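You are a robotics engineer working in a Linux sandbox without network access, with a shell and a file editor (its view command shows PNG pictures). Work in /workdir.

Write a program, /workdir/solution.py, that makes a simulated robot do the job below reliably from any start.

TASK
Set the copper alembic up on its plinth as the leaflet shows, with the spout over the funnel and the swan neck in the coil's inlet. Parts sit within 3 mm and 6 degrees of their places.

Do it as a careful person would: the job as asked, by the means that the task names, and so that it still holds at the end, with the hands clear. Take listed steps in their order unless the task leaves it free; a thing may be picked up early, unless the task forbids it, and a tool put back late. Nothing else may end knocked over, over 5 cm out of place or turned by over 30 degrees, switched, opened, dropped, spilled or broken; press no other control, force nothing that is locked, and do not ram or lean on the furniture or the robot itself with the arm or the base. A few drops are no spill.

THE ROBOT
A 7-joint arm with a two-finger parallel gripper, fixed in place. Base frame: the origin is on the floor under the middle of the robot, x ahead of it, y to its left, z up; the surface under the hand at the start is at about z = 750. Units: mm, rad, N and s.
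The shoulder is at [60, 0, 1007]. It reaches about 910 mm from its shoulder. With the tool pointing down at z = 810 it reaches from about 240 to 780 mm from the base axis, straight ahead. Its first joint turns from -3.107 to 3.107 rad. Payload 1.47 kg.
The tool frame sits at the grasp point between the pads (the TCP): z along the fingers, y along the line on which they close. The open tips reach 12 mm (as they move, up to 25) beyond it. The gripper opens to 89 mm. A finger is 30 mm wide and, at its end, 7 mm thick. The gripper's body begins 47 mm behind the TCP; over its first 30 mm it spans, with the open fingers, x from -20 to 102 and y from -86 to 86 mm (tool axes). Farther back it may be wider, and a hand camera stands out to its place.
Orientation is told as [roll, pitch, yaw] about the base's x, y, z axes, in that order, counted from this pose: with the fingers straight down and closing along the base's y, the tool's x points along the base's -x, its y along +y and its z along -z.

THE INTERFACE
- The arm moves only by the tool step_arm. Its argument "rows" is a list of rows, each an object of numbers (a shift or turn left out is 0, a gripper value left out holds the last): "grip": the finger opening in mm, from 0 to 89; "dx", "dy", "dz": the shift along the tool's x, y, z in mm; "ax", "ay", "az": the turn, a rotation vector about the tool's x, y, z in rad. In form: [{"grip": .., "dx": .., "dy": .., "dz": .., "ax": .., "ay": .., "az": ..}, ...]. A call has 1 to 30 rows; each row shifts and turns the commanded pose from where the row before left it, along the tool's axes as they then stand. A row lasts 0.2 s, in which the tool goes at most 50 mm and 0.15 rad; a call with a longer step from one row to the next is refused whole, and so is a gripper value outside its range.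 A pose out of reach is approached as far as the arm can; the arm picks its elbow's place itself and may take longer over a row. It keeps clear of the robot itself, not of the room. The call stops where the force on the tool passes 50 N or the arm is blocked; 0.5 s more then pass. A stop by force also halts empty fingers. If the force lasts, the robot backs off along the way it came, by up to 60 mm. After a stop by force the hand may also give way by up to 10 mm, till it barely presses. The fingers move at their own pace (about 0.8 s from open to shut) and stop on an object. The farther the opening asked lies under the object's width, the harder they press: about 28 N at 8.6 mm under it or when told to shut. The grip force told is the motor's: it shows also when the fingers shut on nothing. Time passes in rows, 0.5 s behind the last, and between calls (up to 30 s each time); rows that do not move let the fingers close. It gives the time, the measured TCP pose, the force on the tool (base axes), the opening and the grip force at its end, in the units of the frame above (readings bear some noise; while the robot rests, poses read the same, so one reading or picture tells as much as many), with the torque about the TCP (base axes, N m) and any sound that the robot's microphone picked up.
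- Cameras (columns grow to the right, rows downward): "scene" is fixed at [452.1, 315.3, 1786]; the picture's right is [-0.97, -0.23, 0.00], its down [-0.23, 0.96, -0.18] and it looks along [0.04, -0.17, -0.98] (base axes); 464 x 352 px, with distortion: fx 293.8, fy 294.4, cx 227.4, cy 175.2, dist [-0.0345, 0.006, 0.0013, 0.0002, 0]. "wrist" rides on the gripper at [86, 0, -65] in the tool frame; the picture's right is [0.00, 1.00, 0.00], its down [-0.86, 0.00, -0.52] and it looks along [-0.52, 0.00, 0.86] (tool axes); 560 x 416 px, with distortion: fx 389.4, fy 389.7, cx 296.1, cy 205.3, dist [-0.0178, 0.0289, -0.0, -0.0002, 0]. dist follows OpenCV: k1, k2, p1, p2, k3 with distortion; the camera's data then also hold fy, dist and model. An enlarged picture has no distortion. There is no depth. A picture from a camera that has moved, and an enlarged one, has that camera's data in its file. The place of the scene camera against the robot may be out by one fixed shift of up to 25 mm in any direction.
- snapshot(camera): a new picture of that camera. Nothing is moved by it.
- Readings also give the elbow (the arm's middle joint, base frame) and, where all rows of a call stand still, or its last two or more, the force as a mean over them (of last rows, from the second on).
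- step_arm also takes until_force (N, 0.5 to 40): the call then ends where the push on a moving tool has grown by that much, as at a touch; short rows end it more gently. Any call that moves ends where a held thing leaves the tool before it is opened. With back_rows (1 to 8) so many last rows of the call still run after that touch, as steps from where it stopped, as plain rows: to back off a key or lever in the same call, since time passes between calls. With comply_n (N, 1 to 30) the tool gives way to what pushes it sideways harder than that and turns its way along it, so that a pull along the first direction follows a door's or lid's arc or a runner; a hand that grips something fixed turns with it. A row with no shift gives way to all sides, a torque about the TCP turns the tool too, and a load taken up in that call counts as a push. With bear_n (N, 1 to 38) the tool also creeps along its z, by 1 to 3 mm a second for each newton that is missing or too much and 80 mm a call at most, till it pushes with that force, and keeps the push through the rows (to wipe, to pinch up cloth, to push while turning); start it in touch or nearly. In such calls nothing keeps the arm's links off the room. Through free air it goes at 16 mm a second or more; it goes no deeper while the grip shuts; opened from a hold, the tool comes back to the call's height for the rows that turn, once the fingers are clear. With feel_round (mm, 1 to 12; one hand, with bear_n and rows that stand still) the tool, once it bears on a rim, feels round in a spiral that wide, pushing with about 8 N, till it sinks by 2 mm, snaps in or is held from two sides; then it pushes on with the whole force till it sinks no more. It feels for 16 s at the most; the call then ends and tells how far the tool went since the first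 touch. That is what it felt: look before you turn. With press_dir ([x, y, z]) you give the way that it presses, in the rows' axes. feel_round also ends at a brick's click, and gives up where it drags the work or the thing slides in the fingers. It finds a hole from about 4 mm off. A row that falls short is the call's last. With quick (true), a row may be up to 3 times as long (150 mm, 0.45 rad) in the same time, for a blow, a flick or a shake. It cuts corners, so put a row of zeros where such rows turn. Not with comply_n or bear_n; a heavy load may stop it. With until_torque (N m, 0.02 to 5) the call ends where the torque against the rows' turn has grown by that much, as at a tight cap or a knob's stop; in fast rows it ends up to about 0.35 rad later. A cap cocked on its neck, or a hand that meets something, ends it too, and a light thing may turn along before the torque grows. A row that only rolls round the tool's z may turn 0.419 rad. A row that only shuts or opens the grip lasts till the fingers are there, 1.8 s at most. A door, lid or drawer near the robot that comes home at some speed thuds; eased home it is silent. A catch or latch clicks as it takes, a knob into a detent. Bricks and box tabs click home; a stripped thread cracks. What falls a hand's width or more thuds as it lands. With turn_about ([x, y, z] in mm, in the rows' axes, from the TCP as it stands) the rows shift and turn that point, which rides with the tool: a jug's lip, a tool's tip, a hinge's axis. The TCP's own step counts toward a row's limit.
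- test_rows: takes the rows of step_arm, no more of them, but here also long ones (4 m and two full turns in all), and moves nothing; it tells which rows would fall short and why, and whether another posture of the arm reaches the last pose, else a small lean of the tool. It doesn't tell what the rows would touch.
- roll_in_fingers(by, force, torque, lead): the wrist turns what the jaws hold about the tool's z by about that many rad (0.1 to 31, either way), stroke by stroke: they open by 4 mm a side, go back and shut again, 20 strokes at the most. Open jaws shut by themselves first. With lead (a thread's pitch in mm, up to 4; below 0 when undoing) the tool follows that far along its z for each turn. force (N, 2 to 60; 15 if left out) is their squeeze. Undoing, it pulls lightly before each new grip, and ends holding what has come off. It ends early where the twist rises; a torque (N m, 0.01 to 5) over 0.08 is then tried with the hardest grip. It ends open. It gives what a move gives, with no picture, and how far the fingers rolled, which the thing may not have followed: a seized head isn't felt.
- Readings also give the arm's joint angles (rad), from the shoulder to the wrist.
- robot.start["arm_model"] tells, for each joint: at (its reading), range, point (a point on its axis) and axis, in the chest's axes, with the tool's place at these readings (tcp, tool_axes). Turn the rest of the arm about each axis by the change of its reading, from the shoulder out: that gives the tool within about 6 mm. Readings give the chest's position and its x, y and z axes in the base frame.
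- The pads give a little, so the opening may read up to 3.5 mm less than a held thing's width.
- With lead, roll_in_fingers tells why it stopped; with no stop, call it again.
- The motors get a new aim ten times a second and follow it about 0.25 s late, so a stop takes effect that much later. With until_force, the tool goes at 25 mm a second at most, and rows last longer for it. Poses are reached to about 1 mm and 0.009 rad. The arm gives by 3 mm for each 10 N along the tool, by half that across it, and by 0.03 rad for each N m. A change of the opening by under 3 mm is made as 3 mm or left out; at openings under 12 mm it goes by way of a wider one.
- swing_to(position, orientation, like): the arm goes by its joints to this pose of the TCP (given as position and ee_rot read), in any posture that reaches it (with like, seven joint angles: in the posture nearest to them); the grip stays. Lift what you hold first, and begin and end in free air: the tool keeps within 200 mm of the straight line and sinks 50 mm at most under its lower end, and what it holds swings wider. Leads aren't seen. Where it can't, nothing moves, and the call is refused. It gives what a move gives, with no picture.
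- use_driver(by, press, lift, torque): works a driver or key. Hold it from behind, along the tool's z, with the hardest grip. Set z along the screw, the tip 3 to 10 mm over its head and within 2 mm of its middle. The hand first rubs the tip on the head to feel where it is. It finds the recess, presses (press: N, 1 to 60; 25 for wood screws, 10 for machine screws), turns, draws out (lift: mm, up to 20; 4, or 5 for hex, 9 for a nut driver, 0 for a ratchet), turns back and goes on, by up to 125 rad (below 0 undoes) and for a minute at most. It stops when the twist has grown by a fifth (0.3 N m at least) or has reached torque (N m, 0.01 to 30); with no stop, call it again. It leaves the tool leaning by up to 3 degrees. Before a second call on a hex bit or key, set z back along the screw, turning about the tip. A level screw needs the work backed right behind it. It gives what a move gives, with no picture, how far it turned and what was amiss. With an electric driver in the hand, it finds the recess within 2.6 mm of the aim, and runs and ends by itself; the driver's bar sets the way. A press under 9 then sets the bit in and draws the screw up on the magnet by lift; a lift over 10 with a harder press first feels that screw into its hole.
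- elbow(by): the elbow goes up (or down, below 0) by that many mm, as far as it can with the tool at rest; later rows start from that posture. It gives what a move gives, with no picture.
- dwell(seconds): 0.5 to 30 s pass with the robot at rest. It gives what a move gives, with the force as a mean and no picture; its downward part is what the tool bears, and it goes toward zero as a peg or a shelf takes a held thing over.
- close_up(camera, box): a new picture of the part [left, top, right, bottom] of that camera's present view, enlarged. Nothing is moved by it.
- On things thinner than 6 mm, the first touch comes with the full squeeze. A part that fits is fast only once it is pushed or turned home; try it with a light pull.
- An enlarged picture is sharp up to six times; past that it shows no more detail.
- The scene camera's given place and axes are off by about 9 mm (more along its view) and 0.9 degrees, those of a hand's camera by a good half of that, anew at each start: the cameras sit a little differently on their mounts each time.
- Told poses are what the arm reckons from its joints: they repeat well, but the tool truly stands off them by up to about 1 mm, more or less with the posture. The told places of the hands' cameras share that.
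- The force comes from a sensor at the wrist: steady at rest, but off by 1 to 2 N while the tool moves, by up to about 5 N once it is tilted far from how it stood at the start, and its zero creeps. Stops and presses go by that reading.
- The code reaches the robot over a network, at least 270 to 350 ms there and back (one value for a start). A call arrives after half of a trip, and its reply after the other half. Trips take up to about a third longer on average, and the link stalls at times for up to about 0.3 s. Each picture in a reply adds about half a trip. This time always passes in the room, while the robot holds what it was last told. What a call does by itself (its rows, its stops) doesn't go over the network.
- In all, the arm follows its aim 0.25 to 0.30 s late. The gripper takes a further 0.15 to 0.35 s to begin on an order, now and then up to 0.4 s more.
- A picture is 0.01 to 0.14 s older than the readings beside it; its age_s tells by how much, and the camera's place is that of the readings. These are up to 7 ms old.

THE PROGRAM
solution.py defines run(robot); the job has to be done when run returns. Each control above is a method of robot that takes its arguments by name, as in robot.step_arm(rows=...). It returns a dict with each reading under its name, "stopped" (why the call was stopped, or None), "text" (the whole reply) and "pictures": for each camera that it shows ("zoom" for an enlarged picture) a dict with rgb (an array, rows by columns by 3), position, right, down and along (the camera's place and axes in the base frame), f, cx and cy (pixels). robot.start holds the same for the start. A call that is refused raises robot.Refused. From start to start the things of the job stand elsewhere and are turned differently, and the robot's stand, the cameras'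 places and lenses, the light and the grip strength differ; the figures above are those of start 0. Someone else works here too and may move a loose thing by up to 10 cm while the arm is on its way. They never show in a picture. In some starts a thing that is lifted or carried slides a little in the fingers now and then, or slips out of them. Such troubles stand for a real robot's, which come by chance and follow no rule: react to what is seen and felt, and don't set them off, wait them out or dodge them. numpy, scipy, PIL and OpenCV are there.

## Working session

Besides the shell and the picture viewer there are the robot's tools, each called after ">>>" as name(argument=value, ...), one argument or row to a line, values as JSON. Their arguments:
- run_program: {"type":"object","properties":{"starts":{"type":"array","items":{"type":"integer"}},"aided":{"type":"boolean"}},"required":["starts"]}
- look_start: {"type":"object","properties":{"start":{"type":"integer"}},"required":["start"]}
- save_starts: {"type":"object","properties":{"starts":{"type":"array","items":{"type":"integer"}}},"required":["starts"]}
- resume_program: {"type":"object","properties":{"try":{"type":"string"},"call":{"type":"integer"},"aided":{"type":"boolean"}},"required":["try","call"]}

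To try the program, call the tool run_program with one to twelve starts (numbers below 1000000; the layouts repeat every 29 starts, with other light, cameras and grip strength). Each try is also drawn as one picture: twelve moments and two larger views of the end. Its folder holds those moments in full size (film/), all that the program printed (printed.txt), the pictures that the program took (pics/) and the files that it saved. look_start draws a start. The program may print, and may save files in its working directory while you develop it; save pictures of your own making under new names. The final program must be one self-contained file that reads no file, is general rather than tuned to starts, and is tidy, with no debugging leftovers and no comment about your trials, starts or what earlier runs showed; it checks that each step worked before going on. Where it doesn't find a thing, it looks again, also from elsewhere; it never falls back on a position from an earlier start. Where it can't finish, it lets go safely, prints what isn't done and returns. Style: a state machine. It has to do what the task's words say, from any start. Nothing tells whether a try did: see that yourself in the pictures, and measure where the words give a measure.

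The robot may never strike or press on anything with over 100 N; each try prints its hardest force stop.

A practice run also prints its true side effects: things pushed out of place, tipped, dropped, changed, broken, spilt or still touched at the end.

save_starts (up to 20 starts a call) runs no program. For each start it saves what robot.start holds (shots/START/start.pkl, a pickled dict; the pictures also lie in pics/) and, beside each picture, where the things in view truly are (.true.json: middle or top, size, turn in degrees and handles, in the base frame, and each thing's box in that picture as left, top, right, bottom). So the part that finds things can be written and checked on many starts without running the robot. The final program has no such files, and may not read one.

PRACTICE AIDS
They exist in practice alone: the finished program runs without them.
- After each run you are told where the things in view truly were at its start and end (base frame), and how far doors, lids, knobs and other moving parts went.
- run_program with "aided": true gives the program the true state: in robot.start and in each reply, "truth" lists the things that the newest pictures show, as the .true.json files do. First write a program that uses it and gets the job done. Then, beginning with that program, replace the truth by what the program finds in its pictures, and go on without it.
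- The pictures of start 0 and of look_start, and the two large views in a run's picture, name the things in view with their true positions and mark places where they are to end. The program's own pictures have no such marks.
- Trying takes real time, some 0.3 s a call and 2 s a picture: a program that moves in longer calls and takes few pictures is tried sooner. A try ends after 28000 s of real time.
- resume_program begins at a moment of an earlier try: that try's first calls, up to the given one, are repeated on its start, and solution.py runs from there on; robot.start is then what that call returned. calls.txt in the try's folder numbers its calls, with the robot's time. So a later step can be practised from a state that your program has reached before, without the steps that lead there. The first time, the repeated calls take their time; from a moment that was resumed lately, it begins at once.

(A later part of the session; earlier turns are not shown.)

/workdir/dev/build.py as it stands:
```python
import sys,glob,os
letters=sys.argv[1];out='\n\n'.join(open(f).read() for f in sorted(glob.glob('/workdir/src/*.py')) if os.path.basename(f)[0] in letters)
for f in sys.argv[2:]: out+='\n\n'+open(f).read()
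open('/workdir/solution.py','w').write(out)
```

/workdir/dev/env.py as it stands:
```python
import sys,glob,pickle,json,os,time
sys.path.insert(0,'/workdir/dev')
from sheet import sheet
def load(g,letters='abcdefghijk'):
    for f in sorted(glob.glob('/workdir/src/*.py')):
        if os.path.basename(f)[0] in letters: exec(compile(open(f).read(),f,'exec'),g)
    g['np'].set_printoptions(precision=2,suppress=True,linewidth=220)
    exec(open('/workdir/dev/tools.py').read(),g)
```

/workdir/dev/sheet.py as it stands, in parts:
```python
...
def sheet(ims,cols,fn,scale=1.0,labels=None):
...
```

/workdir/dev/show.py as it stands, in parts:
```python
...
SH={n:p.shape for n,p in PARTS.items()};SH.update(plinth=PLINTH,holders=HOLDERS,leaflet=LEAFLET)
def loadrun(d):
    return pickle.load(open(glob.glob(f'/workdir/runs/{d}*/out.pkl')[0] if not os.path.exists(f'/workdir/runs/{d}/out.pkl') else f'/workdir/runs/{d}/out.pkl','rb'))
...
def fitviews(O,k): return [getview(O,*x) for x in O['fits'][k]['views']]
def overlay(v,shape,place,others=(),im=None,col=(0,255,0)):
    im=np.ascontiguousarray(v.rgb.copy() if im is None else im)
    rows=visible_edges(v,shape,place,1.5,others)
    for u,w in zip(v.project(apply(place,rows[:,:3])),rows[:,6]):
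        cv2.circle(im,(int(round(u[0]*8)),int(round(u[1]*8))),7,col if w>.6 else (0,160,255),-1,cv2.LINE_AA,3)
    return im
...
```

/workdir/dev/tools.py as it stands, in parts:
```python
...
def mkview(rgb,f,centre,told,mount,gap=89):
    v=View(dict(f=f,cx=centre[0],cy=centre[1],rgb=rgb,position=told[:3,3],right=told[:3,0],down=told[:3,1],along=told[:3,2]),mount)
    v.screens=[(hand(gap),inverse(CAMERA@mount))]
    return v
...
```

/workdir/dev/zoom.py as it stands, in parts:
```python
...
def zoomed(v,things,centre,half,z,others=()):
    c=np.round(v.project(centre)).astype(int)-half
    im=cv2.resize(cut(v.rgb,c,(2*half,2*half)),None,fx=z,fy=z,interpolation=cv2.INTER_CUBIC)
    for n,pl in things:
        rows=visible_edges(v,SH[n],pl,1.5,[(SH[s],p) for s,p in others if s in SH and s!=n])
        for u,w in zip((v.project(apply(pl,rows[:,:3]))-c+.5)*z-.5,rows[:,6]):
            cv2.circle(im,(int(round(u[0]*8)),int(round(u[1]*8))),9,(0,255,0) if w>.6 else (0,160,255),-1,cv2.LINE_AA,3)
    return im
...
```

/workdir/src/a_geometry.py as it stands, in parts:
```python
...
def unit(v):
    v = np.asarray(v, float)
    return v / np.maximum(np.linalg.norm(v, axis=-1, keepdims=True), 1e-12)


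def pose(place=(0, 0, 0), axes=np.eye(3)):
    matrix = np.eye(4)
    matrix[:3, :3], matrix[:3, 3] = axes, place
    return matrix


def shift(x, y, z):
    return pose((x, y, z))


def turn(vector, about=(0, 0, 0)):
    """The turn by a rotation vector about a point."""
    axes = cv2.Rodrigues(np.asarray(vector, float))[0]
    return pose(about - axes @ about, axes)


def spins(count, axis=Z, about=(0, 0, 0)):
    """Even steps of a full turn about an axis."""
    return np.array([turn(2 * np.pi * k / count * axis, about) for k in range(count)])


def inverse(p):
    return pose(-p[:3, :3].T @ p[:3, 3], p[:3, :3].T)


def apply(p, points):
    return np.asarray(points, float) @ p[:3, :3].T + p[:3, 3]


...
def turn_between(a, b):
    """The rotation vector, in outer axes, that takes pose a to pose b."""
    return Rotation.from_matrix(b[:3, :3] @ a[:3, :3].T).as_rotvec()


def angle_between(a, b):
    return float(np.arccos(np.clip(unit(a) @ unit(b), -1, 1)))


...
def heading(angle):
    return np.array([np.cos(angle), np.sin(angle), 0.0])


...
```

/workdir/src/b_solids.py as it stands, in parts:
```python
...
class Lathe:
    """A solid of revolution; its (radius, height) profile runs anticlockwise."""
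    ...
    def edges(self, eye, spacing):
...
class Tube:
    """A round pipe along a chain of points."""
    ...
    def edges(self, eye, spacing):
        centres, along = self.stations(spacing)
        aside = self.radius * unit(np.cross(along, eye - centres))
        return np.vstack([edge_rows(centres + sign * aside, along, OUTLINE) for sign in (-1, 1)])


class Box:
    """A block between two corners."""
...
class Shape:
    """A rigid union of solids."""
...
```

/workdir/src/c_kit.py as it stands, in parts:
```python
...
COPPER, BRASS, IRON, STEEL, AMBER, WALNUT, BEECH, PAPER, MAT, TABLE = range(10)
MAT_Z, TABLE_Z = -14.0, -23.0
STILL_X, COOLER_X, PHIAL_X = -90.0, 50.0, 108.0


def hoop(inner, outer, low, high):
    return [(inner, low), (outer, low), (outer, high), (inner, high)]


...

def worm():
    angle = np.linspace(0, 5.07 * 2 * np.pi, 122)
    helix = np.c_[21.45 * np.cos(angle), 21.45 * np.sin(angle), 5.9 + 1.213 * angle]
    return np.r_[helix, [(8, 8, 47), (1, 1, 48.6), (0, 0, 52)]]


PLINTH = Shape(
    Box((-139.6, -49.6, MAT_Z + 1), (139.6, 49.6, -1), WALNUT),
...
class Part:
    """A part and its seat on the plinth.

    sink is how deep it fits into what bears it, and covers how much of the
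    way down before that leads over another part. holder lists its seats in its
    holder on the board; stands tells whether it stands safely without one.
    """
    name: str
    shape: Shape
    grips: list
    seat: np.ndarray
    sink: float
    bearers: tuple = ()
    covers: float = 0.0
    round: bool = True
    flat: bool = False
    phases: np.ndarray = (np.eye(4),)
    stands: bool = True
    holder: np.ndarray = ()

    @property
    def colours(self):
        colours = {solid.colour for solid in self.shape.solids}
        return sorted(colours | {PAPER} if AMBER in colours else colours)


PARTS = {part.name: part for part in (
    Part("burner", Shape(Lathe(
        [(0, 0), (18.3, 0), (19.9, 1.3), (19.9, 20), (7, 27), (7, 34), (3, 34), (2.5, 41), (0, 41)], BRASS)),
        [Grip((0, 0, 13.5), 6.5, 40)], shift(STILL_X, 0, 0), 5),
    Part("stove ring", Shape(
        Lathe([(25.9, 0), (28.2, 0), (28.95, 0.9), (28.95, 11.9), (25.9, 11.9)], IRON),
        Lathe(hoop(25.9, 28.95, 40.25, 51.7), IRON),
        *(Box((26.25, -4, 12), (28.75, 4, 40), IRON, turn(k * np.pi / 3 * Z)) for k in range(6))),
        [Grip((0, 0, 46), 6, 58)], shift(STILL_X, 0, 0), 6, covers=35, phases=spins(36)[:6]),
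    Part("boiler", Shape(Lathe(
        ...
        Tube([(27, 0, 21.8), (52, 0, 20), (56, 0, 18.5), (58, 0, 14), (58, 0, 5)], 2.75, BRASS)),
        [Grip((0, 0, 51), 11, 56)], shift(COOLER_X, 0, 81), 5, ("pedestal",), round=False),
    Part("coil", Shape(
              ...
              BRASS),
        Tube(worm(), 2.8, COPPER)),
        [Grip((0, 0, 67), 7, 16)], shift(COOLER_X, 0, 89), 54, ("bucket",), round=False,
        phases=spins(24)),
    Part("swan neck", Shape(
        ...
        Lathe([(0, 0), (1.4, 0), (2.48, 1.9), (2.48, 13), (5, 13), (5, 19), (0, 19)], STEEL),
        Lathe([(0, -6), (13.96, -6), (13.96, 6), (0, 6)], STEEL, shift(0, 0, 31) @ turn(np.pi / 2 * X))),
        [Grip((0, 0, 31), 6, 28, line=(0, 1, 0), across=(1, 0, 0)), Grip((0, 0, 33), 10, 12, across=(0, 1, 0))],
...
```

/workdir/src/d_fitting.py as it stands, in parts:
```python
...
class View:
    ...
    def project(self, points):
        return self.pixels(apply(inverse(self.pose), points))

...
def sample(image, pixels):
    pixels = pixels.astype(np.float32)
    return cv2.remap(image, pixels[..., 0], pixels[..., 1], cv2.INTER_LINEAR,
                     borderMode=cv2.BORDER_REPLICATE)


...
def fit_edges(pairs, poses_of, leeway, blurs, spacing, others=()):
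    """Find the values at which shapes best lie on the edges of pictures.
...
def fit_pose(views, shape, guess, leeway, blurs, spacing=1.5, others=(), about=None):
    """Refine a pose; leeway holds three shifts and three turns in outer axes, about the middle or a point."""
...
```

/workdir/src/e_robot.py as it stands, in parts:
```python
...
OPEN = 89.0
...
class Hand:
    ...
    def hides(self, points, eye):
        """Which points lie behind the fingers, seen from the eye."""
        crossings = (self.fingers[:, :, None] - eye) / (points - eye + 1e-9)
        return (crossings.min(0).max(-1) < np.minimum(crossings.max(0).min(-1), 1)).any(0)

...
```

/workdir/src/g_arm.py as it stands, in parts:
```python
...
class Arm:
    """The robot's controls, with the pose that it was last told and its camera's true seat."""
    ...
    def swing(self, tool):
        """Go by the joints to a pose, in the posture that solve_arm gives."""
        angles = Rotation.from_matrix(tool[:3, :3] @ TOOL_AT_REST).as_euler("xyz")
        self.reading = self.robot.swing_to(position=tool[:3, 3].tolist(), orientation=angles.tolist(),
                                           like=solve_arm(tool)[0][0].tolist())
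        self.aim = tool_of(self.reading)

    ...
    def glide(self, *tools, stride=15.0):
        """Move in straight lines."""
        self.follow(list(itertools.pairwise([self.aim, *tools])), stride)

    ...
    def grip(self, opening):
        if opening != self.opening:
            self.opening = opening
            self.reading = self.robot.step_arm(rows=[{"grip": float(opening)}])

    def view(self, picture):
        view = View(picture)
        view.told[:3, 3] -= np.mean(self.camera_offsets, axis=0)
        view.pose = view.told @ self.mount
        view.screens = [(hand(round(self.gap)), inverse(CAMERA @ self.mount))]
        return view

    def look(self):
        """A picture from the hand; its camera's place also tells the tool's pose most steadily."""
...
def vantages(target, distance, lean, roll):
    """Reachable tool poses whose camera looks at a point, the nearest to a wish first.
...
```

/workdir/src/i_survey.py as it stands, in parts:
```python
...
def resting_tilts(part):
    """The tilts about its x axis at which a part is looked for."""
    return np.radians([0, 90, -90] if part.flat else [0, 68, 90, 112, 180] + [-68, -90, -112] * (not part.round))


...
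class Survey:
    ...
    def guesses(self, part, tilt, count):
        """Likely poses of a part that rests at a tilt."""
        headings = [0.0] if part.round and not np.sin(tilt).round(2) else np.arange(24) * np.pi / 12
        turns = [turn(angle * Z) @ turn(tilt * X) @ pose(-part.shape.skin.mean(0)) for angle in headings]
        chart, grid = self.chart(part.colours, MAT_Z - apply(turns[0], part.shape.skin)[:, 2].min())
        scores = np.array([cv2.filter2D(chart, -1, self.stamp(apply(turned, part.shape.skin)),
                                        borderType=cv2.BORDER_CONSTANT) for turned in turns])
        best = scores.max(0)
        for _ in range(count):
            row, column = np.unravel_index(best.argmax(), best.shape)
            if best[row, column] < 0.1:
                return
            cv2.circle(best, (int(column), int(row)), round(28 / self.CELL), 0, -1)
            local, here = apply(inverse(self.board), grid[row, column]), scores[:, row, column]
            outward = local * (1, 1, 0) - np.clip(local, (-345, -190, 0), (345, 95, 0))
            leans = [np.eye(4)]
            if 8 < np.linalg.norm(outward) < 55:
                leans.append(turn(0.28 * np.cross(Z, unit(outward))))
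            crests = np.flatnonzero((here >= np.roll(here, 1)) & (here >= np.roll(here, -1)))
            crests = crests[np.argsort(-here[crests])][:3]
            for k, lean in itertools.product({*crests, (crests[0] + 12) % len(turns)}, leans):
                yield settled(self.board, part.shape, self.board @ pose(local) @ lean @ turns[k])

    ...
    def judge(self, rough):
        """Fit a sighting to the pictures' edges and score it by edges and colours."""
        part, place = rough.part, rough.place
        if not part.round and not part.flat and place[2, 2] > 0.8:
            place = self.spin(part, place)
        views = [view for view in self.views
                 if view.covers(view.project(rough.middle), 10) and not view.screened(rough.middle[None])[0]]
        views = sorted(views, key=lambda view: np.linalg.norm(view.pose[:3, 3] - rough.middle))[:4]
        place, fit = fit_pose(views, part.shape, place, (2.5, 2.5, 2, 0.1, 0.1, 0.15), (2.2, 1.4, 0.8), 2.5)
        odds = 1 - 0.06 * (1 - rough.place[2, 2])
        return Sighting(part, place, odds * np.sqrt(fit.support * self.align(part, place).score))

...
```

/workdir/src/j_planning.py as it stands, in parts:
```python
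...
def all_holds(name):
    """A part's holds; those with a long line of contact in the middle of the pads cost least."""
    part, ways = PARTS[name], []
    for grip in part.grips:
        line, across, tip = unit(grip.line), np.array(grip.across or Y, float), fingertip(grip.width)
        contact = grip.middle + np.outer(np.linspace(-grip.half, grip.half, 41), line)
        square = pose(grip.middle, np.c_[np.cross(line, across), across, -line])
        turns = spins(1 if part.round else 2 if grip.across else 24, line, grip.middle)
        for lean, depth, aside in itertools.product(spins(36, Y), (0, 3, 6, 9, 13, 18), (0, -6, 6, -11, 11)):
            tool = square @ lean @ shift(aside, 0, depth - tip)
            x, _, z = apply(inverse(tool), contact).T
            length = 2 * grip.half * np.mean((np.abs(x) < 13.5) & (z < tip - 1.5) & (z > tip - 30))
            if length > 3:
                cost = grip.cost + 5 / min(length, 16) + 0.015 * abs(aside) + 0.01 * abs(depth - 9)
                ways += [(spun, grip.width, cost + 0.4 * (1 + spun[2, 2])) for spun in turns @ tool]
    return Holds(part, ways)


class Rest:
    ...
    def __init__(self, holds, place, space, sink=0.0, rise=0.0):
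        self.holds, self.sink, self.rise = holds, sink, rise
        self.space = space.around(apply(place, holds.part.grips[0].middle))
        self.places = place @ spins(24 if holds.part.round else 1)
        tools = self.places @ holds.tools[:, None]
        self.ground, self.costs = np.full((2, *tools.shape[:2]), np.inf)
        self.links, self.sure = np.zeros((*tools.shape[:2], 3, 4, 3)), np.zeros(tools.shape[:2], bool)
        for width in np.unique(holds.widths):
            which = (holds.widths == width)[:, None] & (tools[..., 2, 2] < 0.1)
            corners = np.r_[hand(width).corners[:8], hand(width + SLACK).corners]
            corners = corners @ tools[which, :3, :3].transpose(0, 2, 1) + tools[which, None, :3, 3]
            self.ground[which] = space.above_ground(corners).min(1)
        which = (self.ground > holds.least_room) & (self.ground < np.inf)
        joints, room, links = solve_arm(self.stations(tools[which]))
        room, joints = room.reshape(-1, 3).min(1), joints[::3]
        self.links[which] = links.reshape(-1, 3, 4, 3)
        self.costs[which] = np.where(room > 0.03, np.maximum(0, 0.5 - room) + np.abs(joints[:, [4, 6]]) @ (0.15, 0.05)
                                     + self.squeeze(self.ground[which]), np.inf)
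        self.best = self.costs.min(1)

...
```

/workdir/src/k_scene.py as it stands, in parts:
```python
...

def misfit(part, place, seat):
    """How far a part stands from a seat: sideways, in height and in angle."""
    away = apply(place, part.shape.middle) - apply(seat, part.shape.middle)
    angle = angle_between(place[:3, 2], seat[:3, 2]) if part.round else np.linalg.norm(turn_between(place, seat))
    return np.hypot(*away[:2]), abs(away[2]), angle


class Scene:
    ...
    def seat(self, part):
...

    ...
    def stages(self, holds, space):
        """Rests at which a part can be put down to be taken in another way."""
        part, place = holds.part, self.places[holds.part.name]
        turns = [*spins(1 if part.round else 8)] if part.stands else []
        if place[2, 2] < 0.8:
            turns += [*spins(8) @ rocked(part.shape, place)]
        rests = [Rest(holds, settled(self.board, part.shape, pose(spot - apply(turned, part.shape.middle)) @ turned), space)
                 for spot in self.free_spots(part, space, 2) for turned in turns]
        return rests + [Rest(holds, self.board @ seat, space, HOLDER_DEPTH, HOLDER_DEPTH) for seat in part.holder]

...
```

View /workdir/view/a.png

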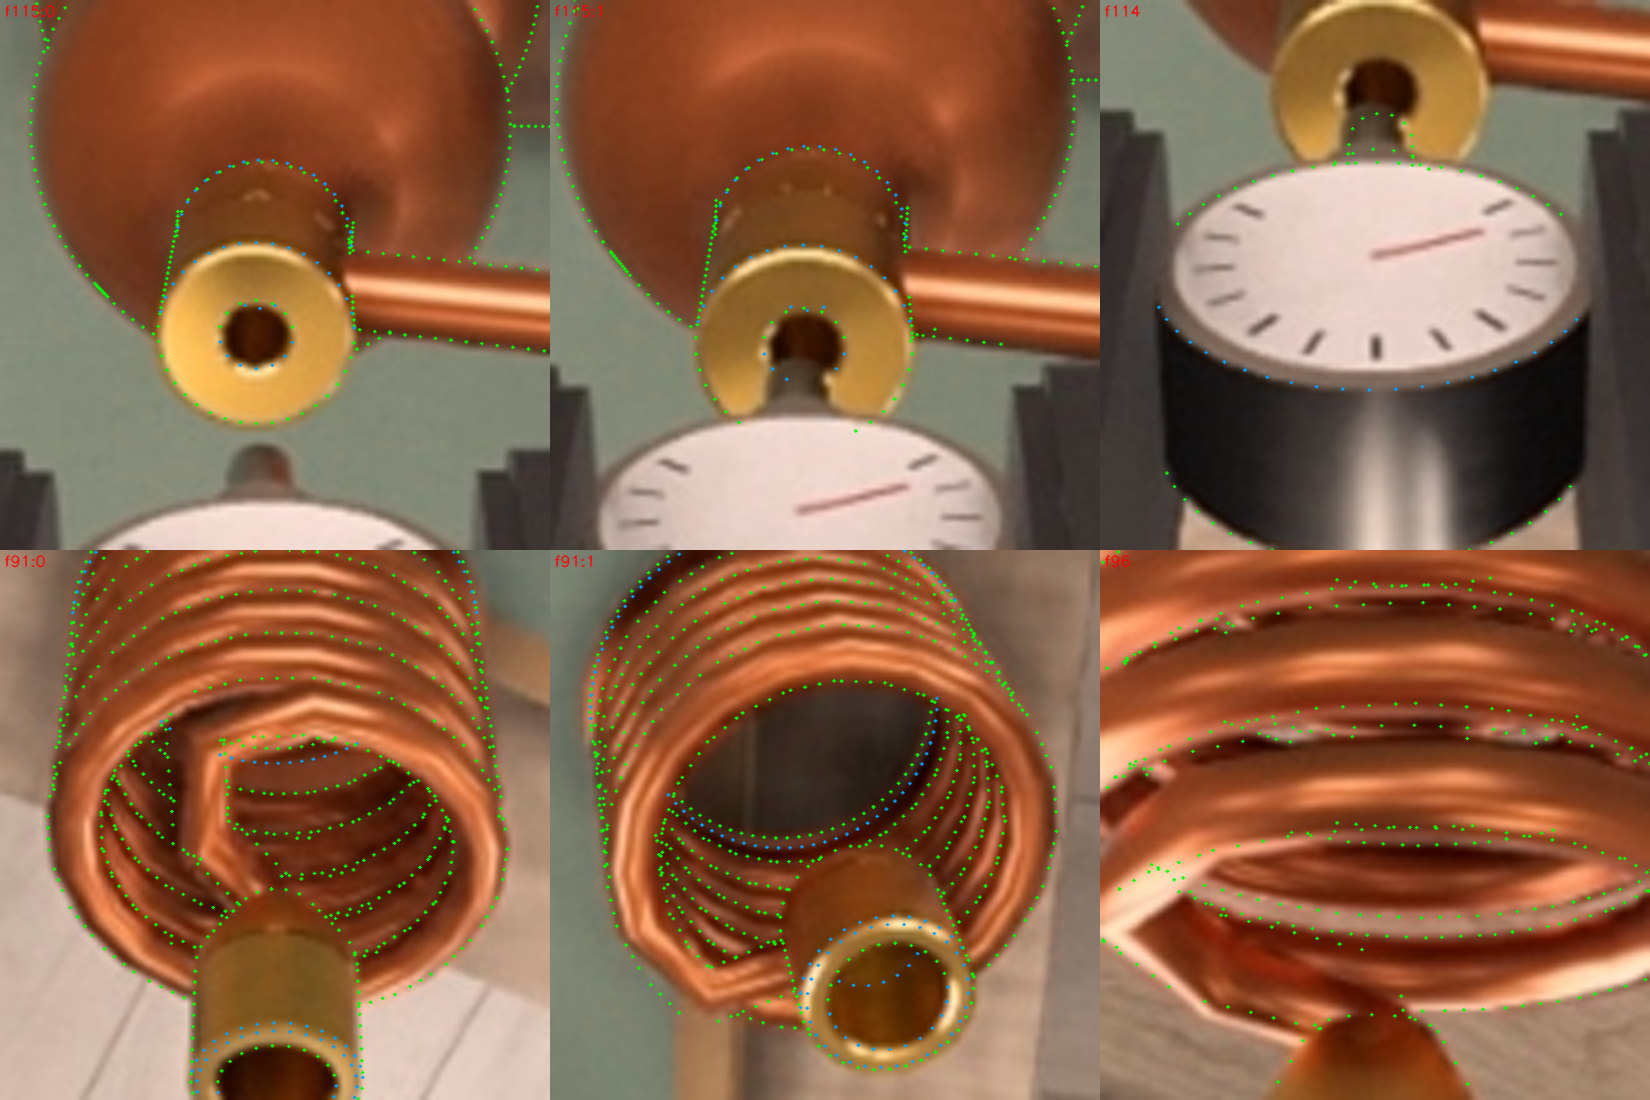

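```bash
cd /workdir && cat > /tmp/p1.py <<'E'

import pickle
def run(robot):
    arm=Arm(robot); out=[]
    M=MOUNTS
    here=arm.aim[:3,3]
    key=KEY
    arm.mount=np.array(M); 
    def shot(target,half):
        v=arm.look(); c=v.project(target); s=half*v.f/np.linalg.norm(v.pose[:3,3]-target)
        box=[max(0,c[0]-s*1.35),max(0,c[1]-s),min(559,c[0]+s*1.35),min(415,c[1]+s)]
        z=arm.view(robot.close_up(camera='wrist',box=[int(b) for b in box])['pictures']['zoom'])
        out.append((z.rgb,z.f,z.centre,z.told,arm.mount))
    arm.grip(OPEN)
    arm.glide(shift(0,0,90)@arm.aim,stride=20)
    for target,half,views in key:
        target=np.array(target,float)
        for lean,roll in views:
            arm.swing(vantages(target,190,lean,roll)[0]); shot(target,half)
    pickle.dump(out,open('out.pkl','wb'))
E
python - <<'E'
import pickle
O=pickle.load(open('/workdir/runs/013_start4/out.pkl','rb'))
s=open('/tmp/p1.py').read().replace('MOUNTS',repr(O['mount'].round(6).tolist())).replace('KEY',repr([((592,-178,800),42,[(0.54,0),(0.54,1.5),(0.54,-1.5),(0,0),(0,1.2),(0,-1.2),(0.1,2.4),(0.1,-2.4)])]))
open('/tmp/p2.py','w').write(s)
E
python dev/build.py abcdefg /tmp/p2.py; grep -n -e '^2[5-7][0-9] ' runs/013_start4/calls.txt | awk '$2>505 && $2<520'
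```

```text
258:258 505.4 s step_arm
259:259 506.9 s step_arm
260:260 509.3 s step_arm
261:261 509.6 s snapshot
262:262 511.8 s swing_to
263:263 513.5 s swing_to
264:264 515.2 s step_arm
265:265 515.5 s snapshot
266:266 519.0 s swing_to
267:267 519.3 s snapshot
```

```bash
cd /workdir && sed -i 's/vantages(target,190/vantages(target,215/' /tmp/p2.py && python dev/build.py abcdefg /tmp/p2.py
```

```text
(no output)
```

>>> resume_program(
  try="013_start4",
  call=261,
  aided=true,
)

```text
start 4: the program ran to its end; ended at 550 s after 25 calls; force stops 0; side effects: none; picture: runs/014_start4/film.png
truly, at the start (base frame, mm): spirit burner middle [474.0, -72.0, 775.0], turned -15.0 degrees; stove ring middle [531.0, 382.0, 783.0], turned -107.0 degrees; copper boiler middle [696.0, 348.0, 792.0], turned -138.0 degrees; copper column middle [559.0, 268.0, 783.0], turned 26.0 degrees; petal sieve middle [473.0, 140.0, 783.0], turned 76.0 degrees; onion helmet middle [847.0, 181.0, 784.0], turned -50.0 degrees; cooler pedestal middle [539.0, 25.0, 802.0], turned -63.0 degrees; receiver phial middle [740.0, -224.0, 785.0], turned 179.0 degrees; phial funnel middle [585.0, 153.0, 776.0], turned -77.0 degrees; cooling bucket middle [528.0, -351.0, 790.0], turned 89.0 degrees; cooling coil middle [592.0, -178.0, 796.0], turned -159.0 degrees; swan neck pipe middle [779.0, -248.0, 801.0], turned -90.0 degrees; dial thermometer middle [643.0, -271.0, 765.0], turned -147.0 degrees; alembic kit board middle [656.0, 0.0, 783.0], turned -90.0 degrees; walnut plinth middle [703.0, 0.0, 769.0], turned -90.0 degrees
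truly, at the end (base frame, mm): stove ring middle [703.0, 90.0, 799.0], turned 75.0 degrees; copper boiler middle [703.0, 90.0, 853.0], turned -153.0 degrees; copper column middle [702.0, 91.0, 903.0], turned 11.0 degrees; onion helmet middle [703.0, 91.0, 949.0], turned -95.0 degrees; cooler pedestal middle [703.0, -50.0, 816.0], turned -63.0 degrees; receiver phial middle [704.0, -108.0, 799.0], turned -130.0 degrees; phial funnel middle [705.0, -108.0, 830.0], turned -167.0 degrees; cooling bucket middle [703.0, -67.0, 885.0], turned -90.0 degrees; cooling coil middle [592.0, -178.0, 796.0], turned -159.0 degrees; swan neck pipe middle [779.0, -248.0, 801.0], turned -90.0 degrees; dial thermometer middle [643.0, -271.0, 765.0], turned -147.0 degrees; alembic kit board middle [656.0, 0.0, 783.0], turned -90.0 degrees; walnut plinth middle [704.0, 0.0, 769.0], turned -90.0 degrees; alembic leaflet middle [1009.0, -119.0, 883.0], turned -81.0 degrees
```

```bash
cd /workdir && cat > /tmp/a.py <<'E'
import sys; sys.argv=['x']
exec(open('/workdir/dev/show.py').read().split("if __name__")[0])
D=pickle.load(open('runs/014_start4/out.pkl','rb'))
V=[mkview(*d) for d in D]
P=PARTS['coil'];g=shift(592,-178,759)@turn(np.radians(-159)*Z)
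pl,fit=fit_pose(V,P.shape,g,(2,2,1,.01,.01,1e-4),(2,1,.5,.3));print(fit)
pickle.dump(pl,open('/tmp/coilpose.pkl','wb'))
sheet([overlay(v,P.shape,pl) for v in V[:6]],3,'view/a.png',1,['']*6)
E
python /tmp/a.py
```

```text
Fit(values=array([-0.31,  0.4 ,  0.07, -0.  , -0.  , -0.  ]), support=np.float64(0.6326524392981233), count=np.float64(8517.125646528908), spread=array([0.02, 0.02, 0.03, 0.  , 0.  , 0.  ]))
```

View /workdir/view/a.png

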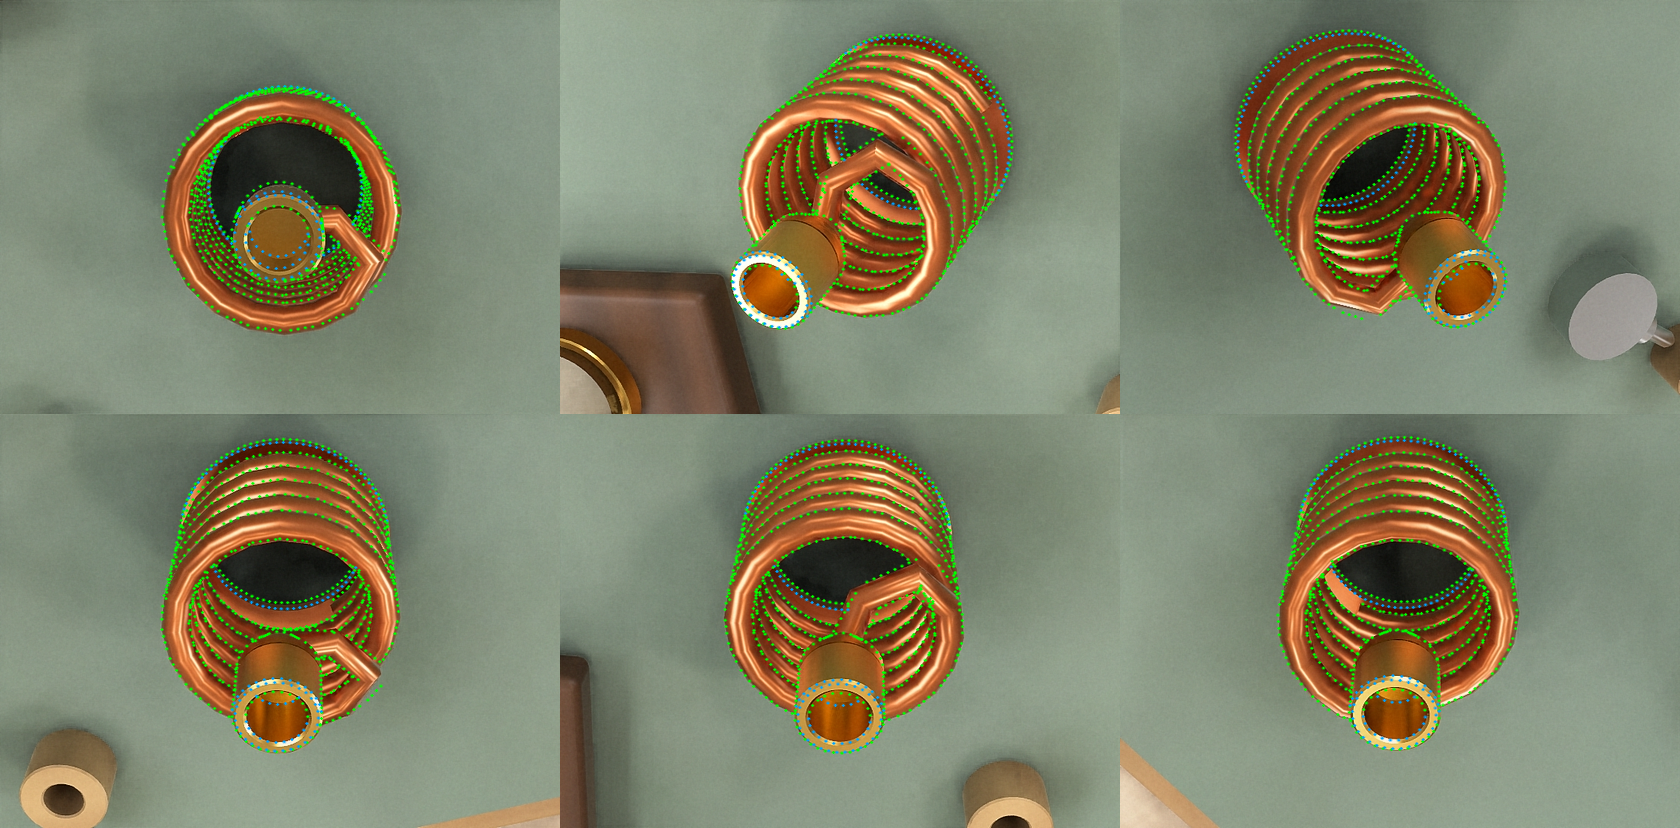

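```bash
cd /workdir && cat > /tmp/a.py <<'E'
import sys; sys.argv=['x']
exec(open('/workdir/dev/show.py').read().split("if __name__")[0])
from scipy.optimize import minimize
D=pickle.load(open('runs/014_start4/out.pkl','rb'));V=[mkview(*d) for d in D]
pl=pickle.load(open('/tmp/coilpose.pkl','rb'));P=PARTS['coil']
def path(x):
    a=np.arange(81)*np.pi/8
    return np.r_[np.c_[x[0]*np.cos(a),x[0]*np.sin(a),x[1]+(x[2]-x[1])*a/a[-1]],x[4:13].reshape(3,3)]
G=[]
for v in V:
    t=cv2.GaussianBlur(v.tones,(0,0),1.2);G.append((cv2.Sobel(t,cv2.CV_32F,1,0)/8,cv2.Sobel(t,cv2.CV_32F,0,1)/8))
def cost(x,lead,occ):
    p=path(x); tube=Tube(p[-6:] if lead else p[:-3],x[3],COPPER);s=0
    for k,(v,(gx,gy)) in enumerate(zip(V,G)):
        eye=apply(inverse(pl),v.pose[:3,3]);n=60 if lead else 600
        L=np.linalg.norm(np.diff(tube.path,axis=0),axis=1).sum()
        rows=tube.edges(eye,L/n)
        if (k,lead) not in occ: occ[k,lead]=~(P.shape.hides(rows[:,:3],eye) if not lead else Shape(P.shape.solids[1]).hides(rows[:,:3],eye))
        rows=rows[occ[k,lead]];w=apply(pl,rows[:,:3]);u=v.project(w);t=unit(v.project(w+.1*rows[:,3:6]@pl[:3,:3].T)-u)
        g=np.linalg.norm(sample(gx,u[None])[0]*t[:,1:]-sample(gy,u[None])[0]*t[:,:1],axis=1)
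        s+=np.mean(g/(g+.3))
    return -s/len(V)
x=np.array([21.7,5.9,44,2.8, 19.4,9.1,44.6, 8,8,47, 0,0,49.]);occ={}
for idx,lead in (([0,1,2,3],0),(list(range(4,13)),1),([0,1,2,3],0),(list(range(4,13)),1)):
    def f(y):
        z=x.copy();z[idx]=y;return cost(z,lead,occ)
    r=minimize(f,x[idx],method='Nelder-Mead',options=dict(initial_simplex=np.r_[x[idx][None],x[idx]+np.eye(len(idx))*(1 if lead else .2)],maxfev=700 if lead else 120))
    x[idx]=r.x;print(x,r.fun)
S=Shape(*P.shape.solids[:2],Tube(path(x),x[3],COPPER))
print(fit_pose(V,S,pl,(2,2,1,.01,.01,.1),(2,1,.5,.3))[1])
sheet([overlay(v,S,pl) for v in V[:6]],3,'view/a.png',1,['']*6)
E
python /tmp/a.py
```

```text
[21.56  6.15 43.84  2.87 19.4   9.1  44.6   8.    8.   47.    0.    0.   49.  ] -0.6476450214258355
[21.56  6.15 43.84  2.87 19.15  8.06 42.92  7.81  8.37 48.83  0.86  1.04 48.34] -0.6112381469325892
[21.56  6.15 43.84  2.87 19.15  8.06 42.92  7.81  8.37 48.83  0.86  1.04 48.34] -0.6476450214258355
[21.56  6.15 43.84  2.87 19.15  8.09 42.92  7.8   8.33 48.76  0.83  1.02 48.23] -0.6116648157340504
Fit(values=array([-0.02, -0.01,  0.04,  0.  ,  0.  ,  0.01]), support=np.float64(0.6298693865008699), count=np.float64(8435.648898002144), spread=array([0.02, 0.02, 0.03, 0.  , 0.  , 0.  ]))
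```

View /workdir/view/a.png

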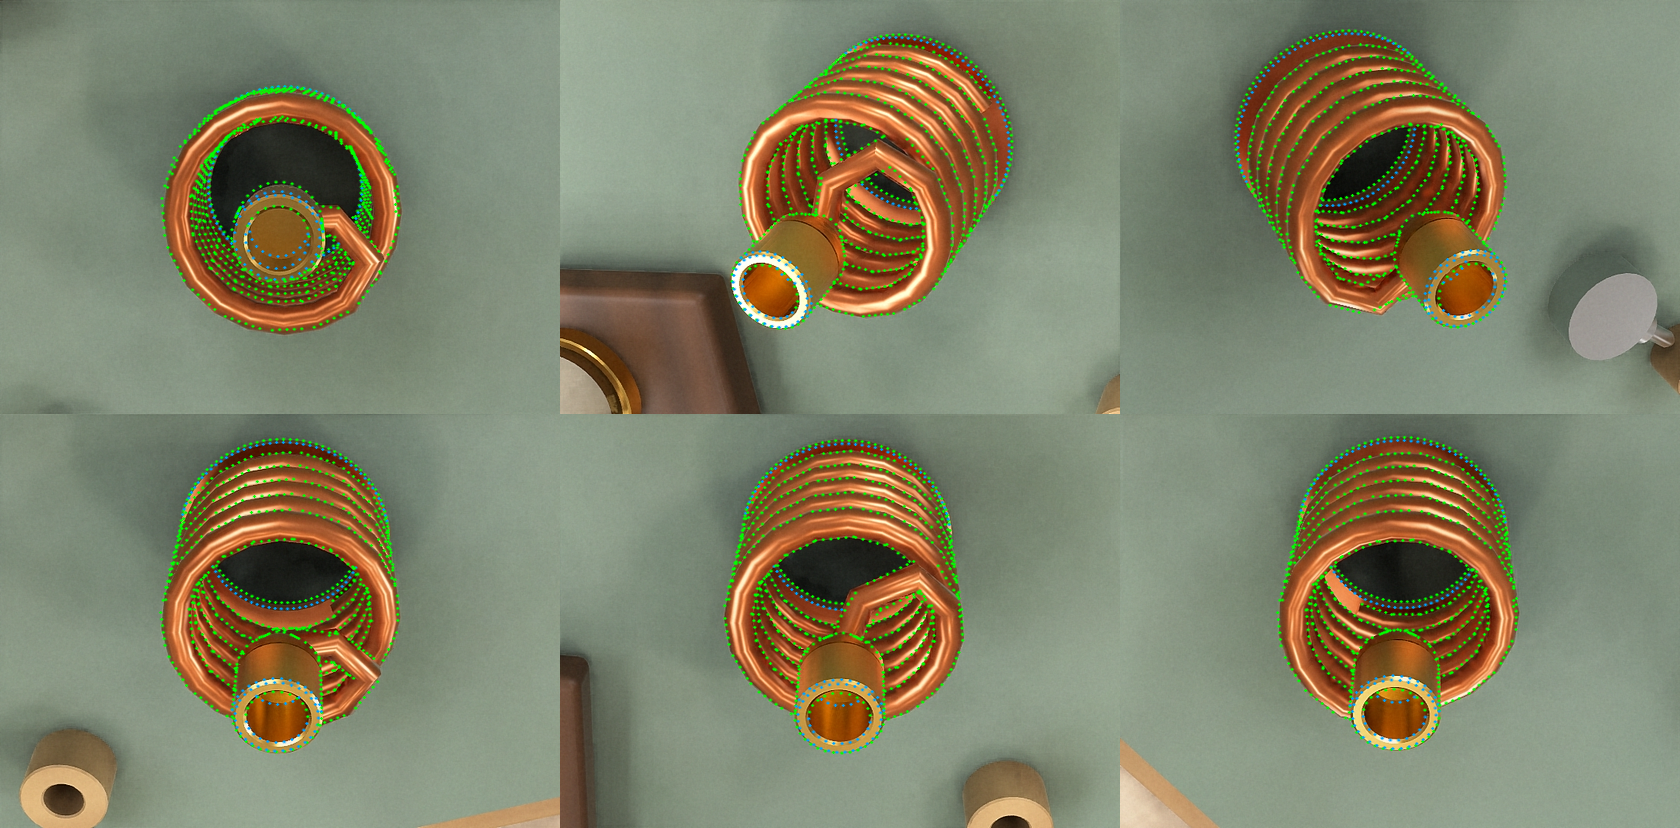

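```bash
cd /workdir && python - <<'E'
import re
def sub(f,a,b,n=1):
    s=open(f).read(); assert s.count(a)>=1,(f,a); open(f,'w').write(s.replace(a,b) if n==0 else s.replace(a,b,n))
K='src/c_kit.py'
sub(K,'''def worm():
    angle = np.linspace(0, 5.07 * 2 * np.pi, 122)
    helix = np.c_[21.45 * np.cos(angle), 21.45 * np.sin(angle), 5.9 + 1.213 * angle]
    return np.r_[helix, [(8, 8, 47), (1, 1, 48.6), (0, 0, 52)]]


''','''WORM = np.array([*(21.56 * heading(k * np.pi / 8) + (6.15 + 0.471 * k) * Z for k in range(81)),
                 (19.15, 8.1, 42.9), (7.8, 8.3, 48.8), (0.8, 1, 48.2), (0, 0, 52)])
POSTS = [Box((26.25, -4, 12), (28.75, 4, 40), IRON, turned) for turned in spins(6)]
DIAL = shift(0, 0, 31) @ turn(np.pi / 2 * X)
''')
sub(K,'''    way down before that leads over another part. holder lists its seats in its
    holder on the board; stands tells whether it stands safely without one.
''','''    way down before that leads over another part. It looks the same at folds
    even turns about its axis, and mark is what best shows its turn. holder
    lists its seats in its holder on the board; stands tells whether it stands
    safely without one.
''')
sub(K,'''    round: bool = True
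    flat: bool = False
    phases: np.ndarray = (np.eye(4),)
''','''    folds: int = ROUND
    mark: Shape = None
    flat: bool = False
''')
sub(K,"STILL_X, COOLER_X, PHIAL_X = -90.0, 50.0, 108.0\n","STILL_X, COOLER_X, PHIAL_X = -90.0, 50.0, 108.0\nROUND = 24\n")
sub(K,'''        Lathe(hoop(25.9, 28.95, 40.25, 51.7), IRON),
        *(Box((26.25, -4, 12), (28.75, 4, 40), IRON, turn(k * np.pi / 3 * Z)) for k in range(6))),
''','''        Lathe(hoop(25.9, 28.95, 40.25, 51.7), IRON), *POSTS),
''')
sub(K,"phases=spins(36)[:6])","folds=6, mark=Shape(*POSTS))")
sub(K,"Tube(worm(), 2.8, COPPER)","Tube(WORM, 2.85, COPPER)")
sub(K,'''("bucket",), round=False,
        phases=spins(24)),''','''("bucket",), folds=1,
        mark=Shape(Tube(WORM[80:84], 2.85, COPPER))),''')
sub(K,"round=False","folds=1",0)
sub(K,"Lathe([(0, -6), (13.96, -6), (13.96, 6), (0, 6)], STEEL, shift(0, 0, 31) @ turn(np.pi / 2 * X)))","Lathe([(0, -6), (13.96, -6), (13.96, 6), (13, 6), (13, 6.3), (0, 6.3)], STEEL, DIAL))")
sub(K,'''    @property
    def colours''','''    def alike(self, place):
        """The poses in which the part looks just as it does in this one."""
        return place @ spins(self.folds)

    @property
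    def colours''')
S='src/i_survey.py'
sub(S,"* (not part.round))","* (part.folds == 1))")
sub(S,"if part.round and not np.sin","if part.folds > 1 and not np.sin")
sub(S,"if not part.round and not part.flat","if part.folds == 1 and not part.flat")
P='src/j_planning.py'
sub(P,"turns = spins(1 if part.round else 2 if grip.across else 24, line, grip.middle)","turns = spins(2 if grip.across else ROUND, line, grip.middle)[:ROUND // part.folds]")
sub(P,"place @ spins(24 if holds.part.round else 1)","holds.part.alike(place)")
C='src/k_scene.py'
sub(C,'''    angle = angle_between(place[:3, 2], seat[:3, 2]) if part.round else np.linalg.norm(turn_between(place, seat))
    return np.hypot(*away[:2]), abs(away[2]), angle
''','''    angle = (angle_between(place[:3, 2], seat[:3, 2]) if part.folds == ROUND
             else np.linalg.norm(turn_between(place, nearest_alike(part, seat, place))))
    return np.hypot(*away[:2]), abs(away[2]), angle
''')
sub(C,'''def misfit(''','''def nearest_alike(part, seat, place):
    return max(part.alike(seat), key=lambda alike: (alike * place)[:3, :3].sum())


def misfit(''')
sub(C,"spins(1 if part.round else 8)","spins(1 if part.folds > 1 else 8)")
open('src/d_fitting.py','a').write('''

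def fit_spin(views, part, place):
    """Turn a part about its axis to where the pictures show its mark."""
    def tried(start):
        fit = fit_edges([(view, part.mark) for view in views],
                        lambda values: [(view.pose, start @ turn(values[0] * Z)) for view in views],
                        (0.15,), (1.5, 0.8, 0.5), 1.0, [(part.shape, start)])
        return fit.support * fit.count / (fit.count + 20), start @ turn(fit.values[0] * Z)

    return max(map(tried, place @ spins(ROUND)[:ROUND // part.folds]), key=lambda found: found[0])[1]


def facing(dial, eye):
    """The cosine of the angle between a dial's axis and the way to an eye."""
    return dial[:3, 2] @ unit(eye - dial[:3, 3])


def tick_contrast(view, dial):
    """How strongly the dial's sixteenths of a turn are marked on the side that a picture shows."""
    angles, depth = np.linspace(-2.3, 2.3, 120), 6.2 * np.sign(facing(dial, view.pose[:3, 3]))
    rings = [np.c_[r * np.sin(angles), r * np.cos(angles), 0 * angles + depth] for r in (9.5, 10.5, 11.5)]
    tones = sample(view.tones, view.project(apply(dial, rings))).mean(-1)
    ripple = (tones / tones.mean() - 1) * np.hanning(len(angles))
    return np.abs(ripple @ np.exp(16j * angles)).max() / len(angles)
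''')
E
cat > /tmp/a.py <<'E'
import sys; sys.argv=['x']
exec(open('/workdir/dev/show.py').read().split("if __name__")[0])
for run in ('013_start1','013_start4','013_start5'):
    O=loadrun(run)
    for k,F in enumerate(O['fits']):
        if F['name'] in('coil','stove ring') and len(F['views'])==2:
            V=fitviews(O,k);P=PARTS[F['name']];t=time.time()
            p=fit_spin(V,P,F['place']@turn(1.0*Z))
            q,fit=fit_pose(V,P.shape,p,(1,1,1,.03,.03,.01),(1.5,.8,.5));p2=fit_spin(V,P,q)
            print(run,F['name'],[round(np.degrees(turn_between(F['place'],x)[2]),1) for x in (p,q,p2)],'yaw',np.degrees(np.arctan2(p2[1,0],p2[0,0])).round(1),fit.support.round(2),round(time.time()-t,1))
        if F['name']=='thermometer':
            V=fitviews(O,k)
            print(run,k,F['chain'][:2],[(round(facing(F['place']@DIAL,v.pose[:3,3]),2),round(1000*tick_contrast(v,F['place']@DIAL),1)) for v in V],
              [round(fit_pose(V,SH['thermometer'],F['place']@f,(1,1,1,.03,.03,.03),(1.5,.8,.4))[1].support,2) for f in spins(2)])
O=loadrun('013_start1');F=O['fits'][114];V=fitviews(O,114)
p,fit=fit_pose(V,SH['thermometer'],F['place']@turn(np.pi*Z),(1,.5,1,.02,.04,.02),(1.5,.8,.4));print(fit,p[:3,3]-F['place'][:3,3])
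exec(open('dev/zoom.py').read().split("[0])",1)[1].split("if __name__")[0])
sheet([zoomed(V[0],[('thermometer',p)],apply(p,(0,0,25)),55,5)],1,'view/a.png',1,[''])
E
python /tmp/a.py; grep -h "stove ring" -A0 /dev/null; python - <<'E'
import json,glob
for s in (1,4,5):
    d=json.load(open(glob.glob(f'/workdir/shots/{s}/pics/*scene*.true.json')[0]))
    print(s,[(t['name'],t['yaw'],t['tilt']) for t in (d if isinstance(d,list) else d['things']) if t['name'] in('stove ring','cooling coil')])
E
```

```text
013_start1 stove ring [np.float64(59.9), np.float64(60.0), np.float64(60.0)] yaw 13.7 0.66 0.7
013_start1 coil [np.float64(-7.2), np.float64(-7.1), np.float64(-5.9)] yaw 19.4 0.51 0.8
013_start1 109 ['refit', 'inspect'] [(np.float64(-0.2), np.float64(1.7)), (np.float64(0.03), np.float64(1.7))] [np.float64(0.55), np.float64(0.55)]
013_start1 110 ['refit', 'grasp'] [(np.float64(-0.39), np.float64(6.3))] [np.float64(0.53), np.float64(0.51)]
013_start1 111 ['look_at_load', 'grasp'] [(np.float64(-0.54), np.float64(13.4))] [np.float64(0.59), np.float64(0.53)]
013_start1 112 ['look_at_load', 'insert'] [(np.float64(-0.54), np.float64(15.7))] [np.float64(0.67), np.float64(0.76)]
013_start1 114 ['look_at_load', 'insert'] [(np.float64(-0.54), np.float64(15.9))] [np.float64(0.7), np.float64(0.77)]
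013_start4 stove ring [np.float64(57.7), np.float64(57.7), np.float64(57.7)] yaw 13.1 0.67 0.6
013_start4 coil [np.float64(-0.5), np.float64(-0.4), np.float64(0.9)] yaw -157.7 0.55 0.5
013_start4 109 ['refit', 'inspect'] [(np.float64(0.91), np.float64(0.2)), (np.float64(0.88), np.float64(0.3))] [np.float64(0.44), np.float64(0.6)]
013_start4 110 ['refit', 'grasp'] [(np.float64(0.97), np.float64(0.3))] [np.float64(0.43), np.float64(0.62)]
013_start4 111 ['look_at_load', 'grasp'] [(np.float64(1.0), np.float64(0.4))] [np.float64(0.34), np.float64(0.51)]
013_start4 112 ['look_at_load', 'insert'] [(np.float64(1.0), np.float64(0.9))] [np.float64(0.43), np.float64(0.61)]
013_start4 114 ['look_at_load', 'insert'] [(np.float64(1.0), np.float64(0.9))] [np.float64(0.44), np.float64(0.64)]
013_start4 117 ['refit', 'release'] [(np.float64(0.97), np.float64(0.4))] [np.float64(0.42), np.float64(0.6)]
013_start5 stove ring [np.float64(59.9), np.float64(60.0), np.float64(60.0)] yaw -8.9 0.7 0.6
Fit(values=array([-0.09,  0.03,  0.17,  0.01, -0.01,  0.  ]), support=np.float64(0.7691736538876963), count=np.float64(174.19371968942858), spread=array([0.55, 0.23, 0.66, 0.02, 0.01, 0.01])) [-0.21 -0.18  0.14]
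1 [('stove ring', -166.0, 0), ('cooling coil', 20.0, 19)]
4 [('stove ring', -107.0, 16), ('cooling coil', -159.0, 0)]
5 [('stove ring', 51.0, 0), ('cooling coil', -23.0, 0)]
```

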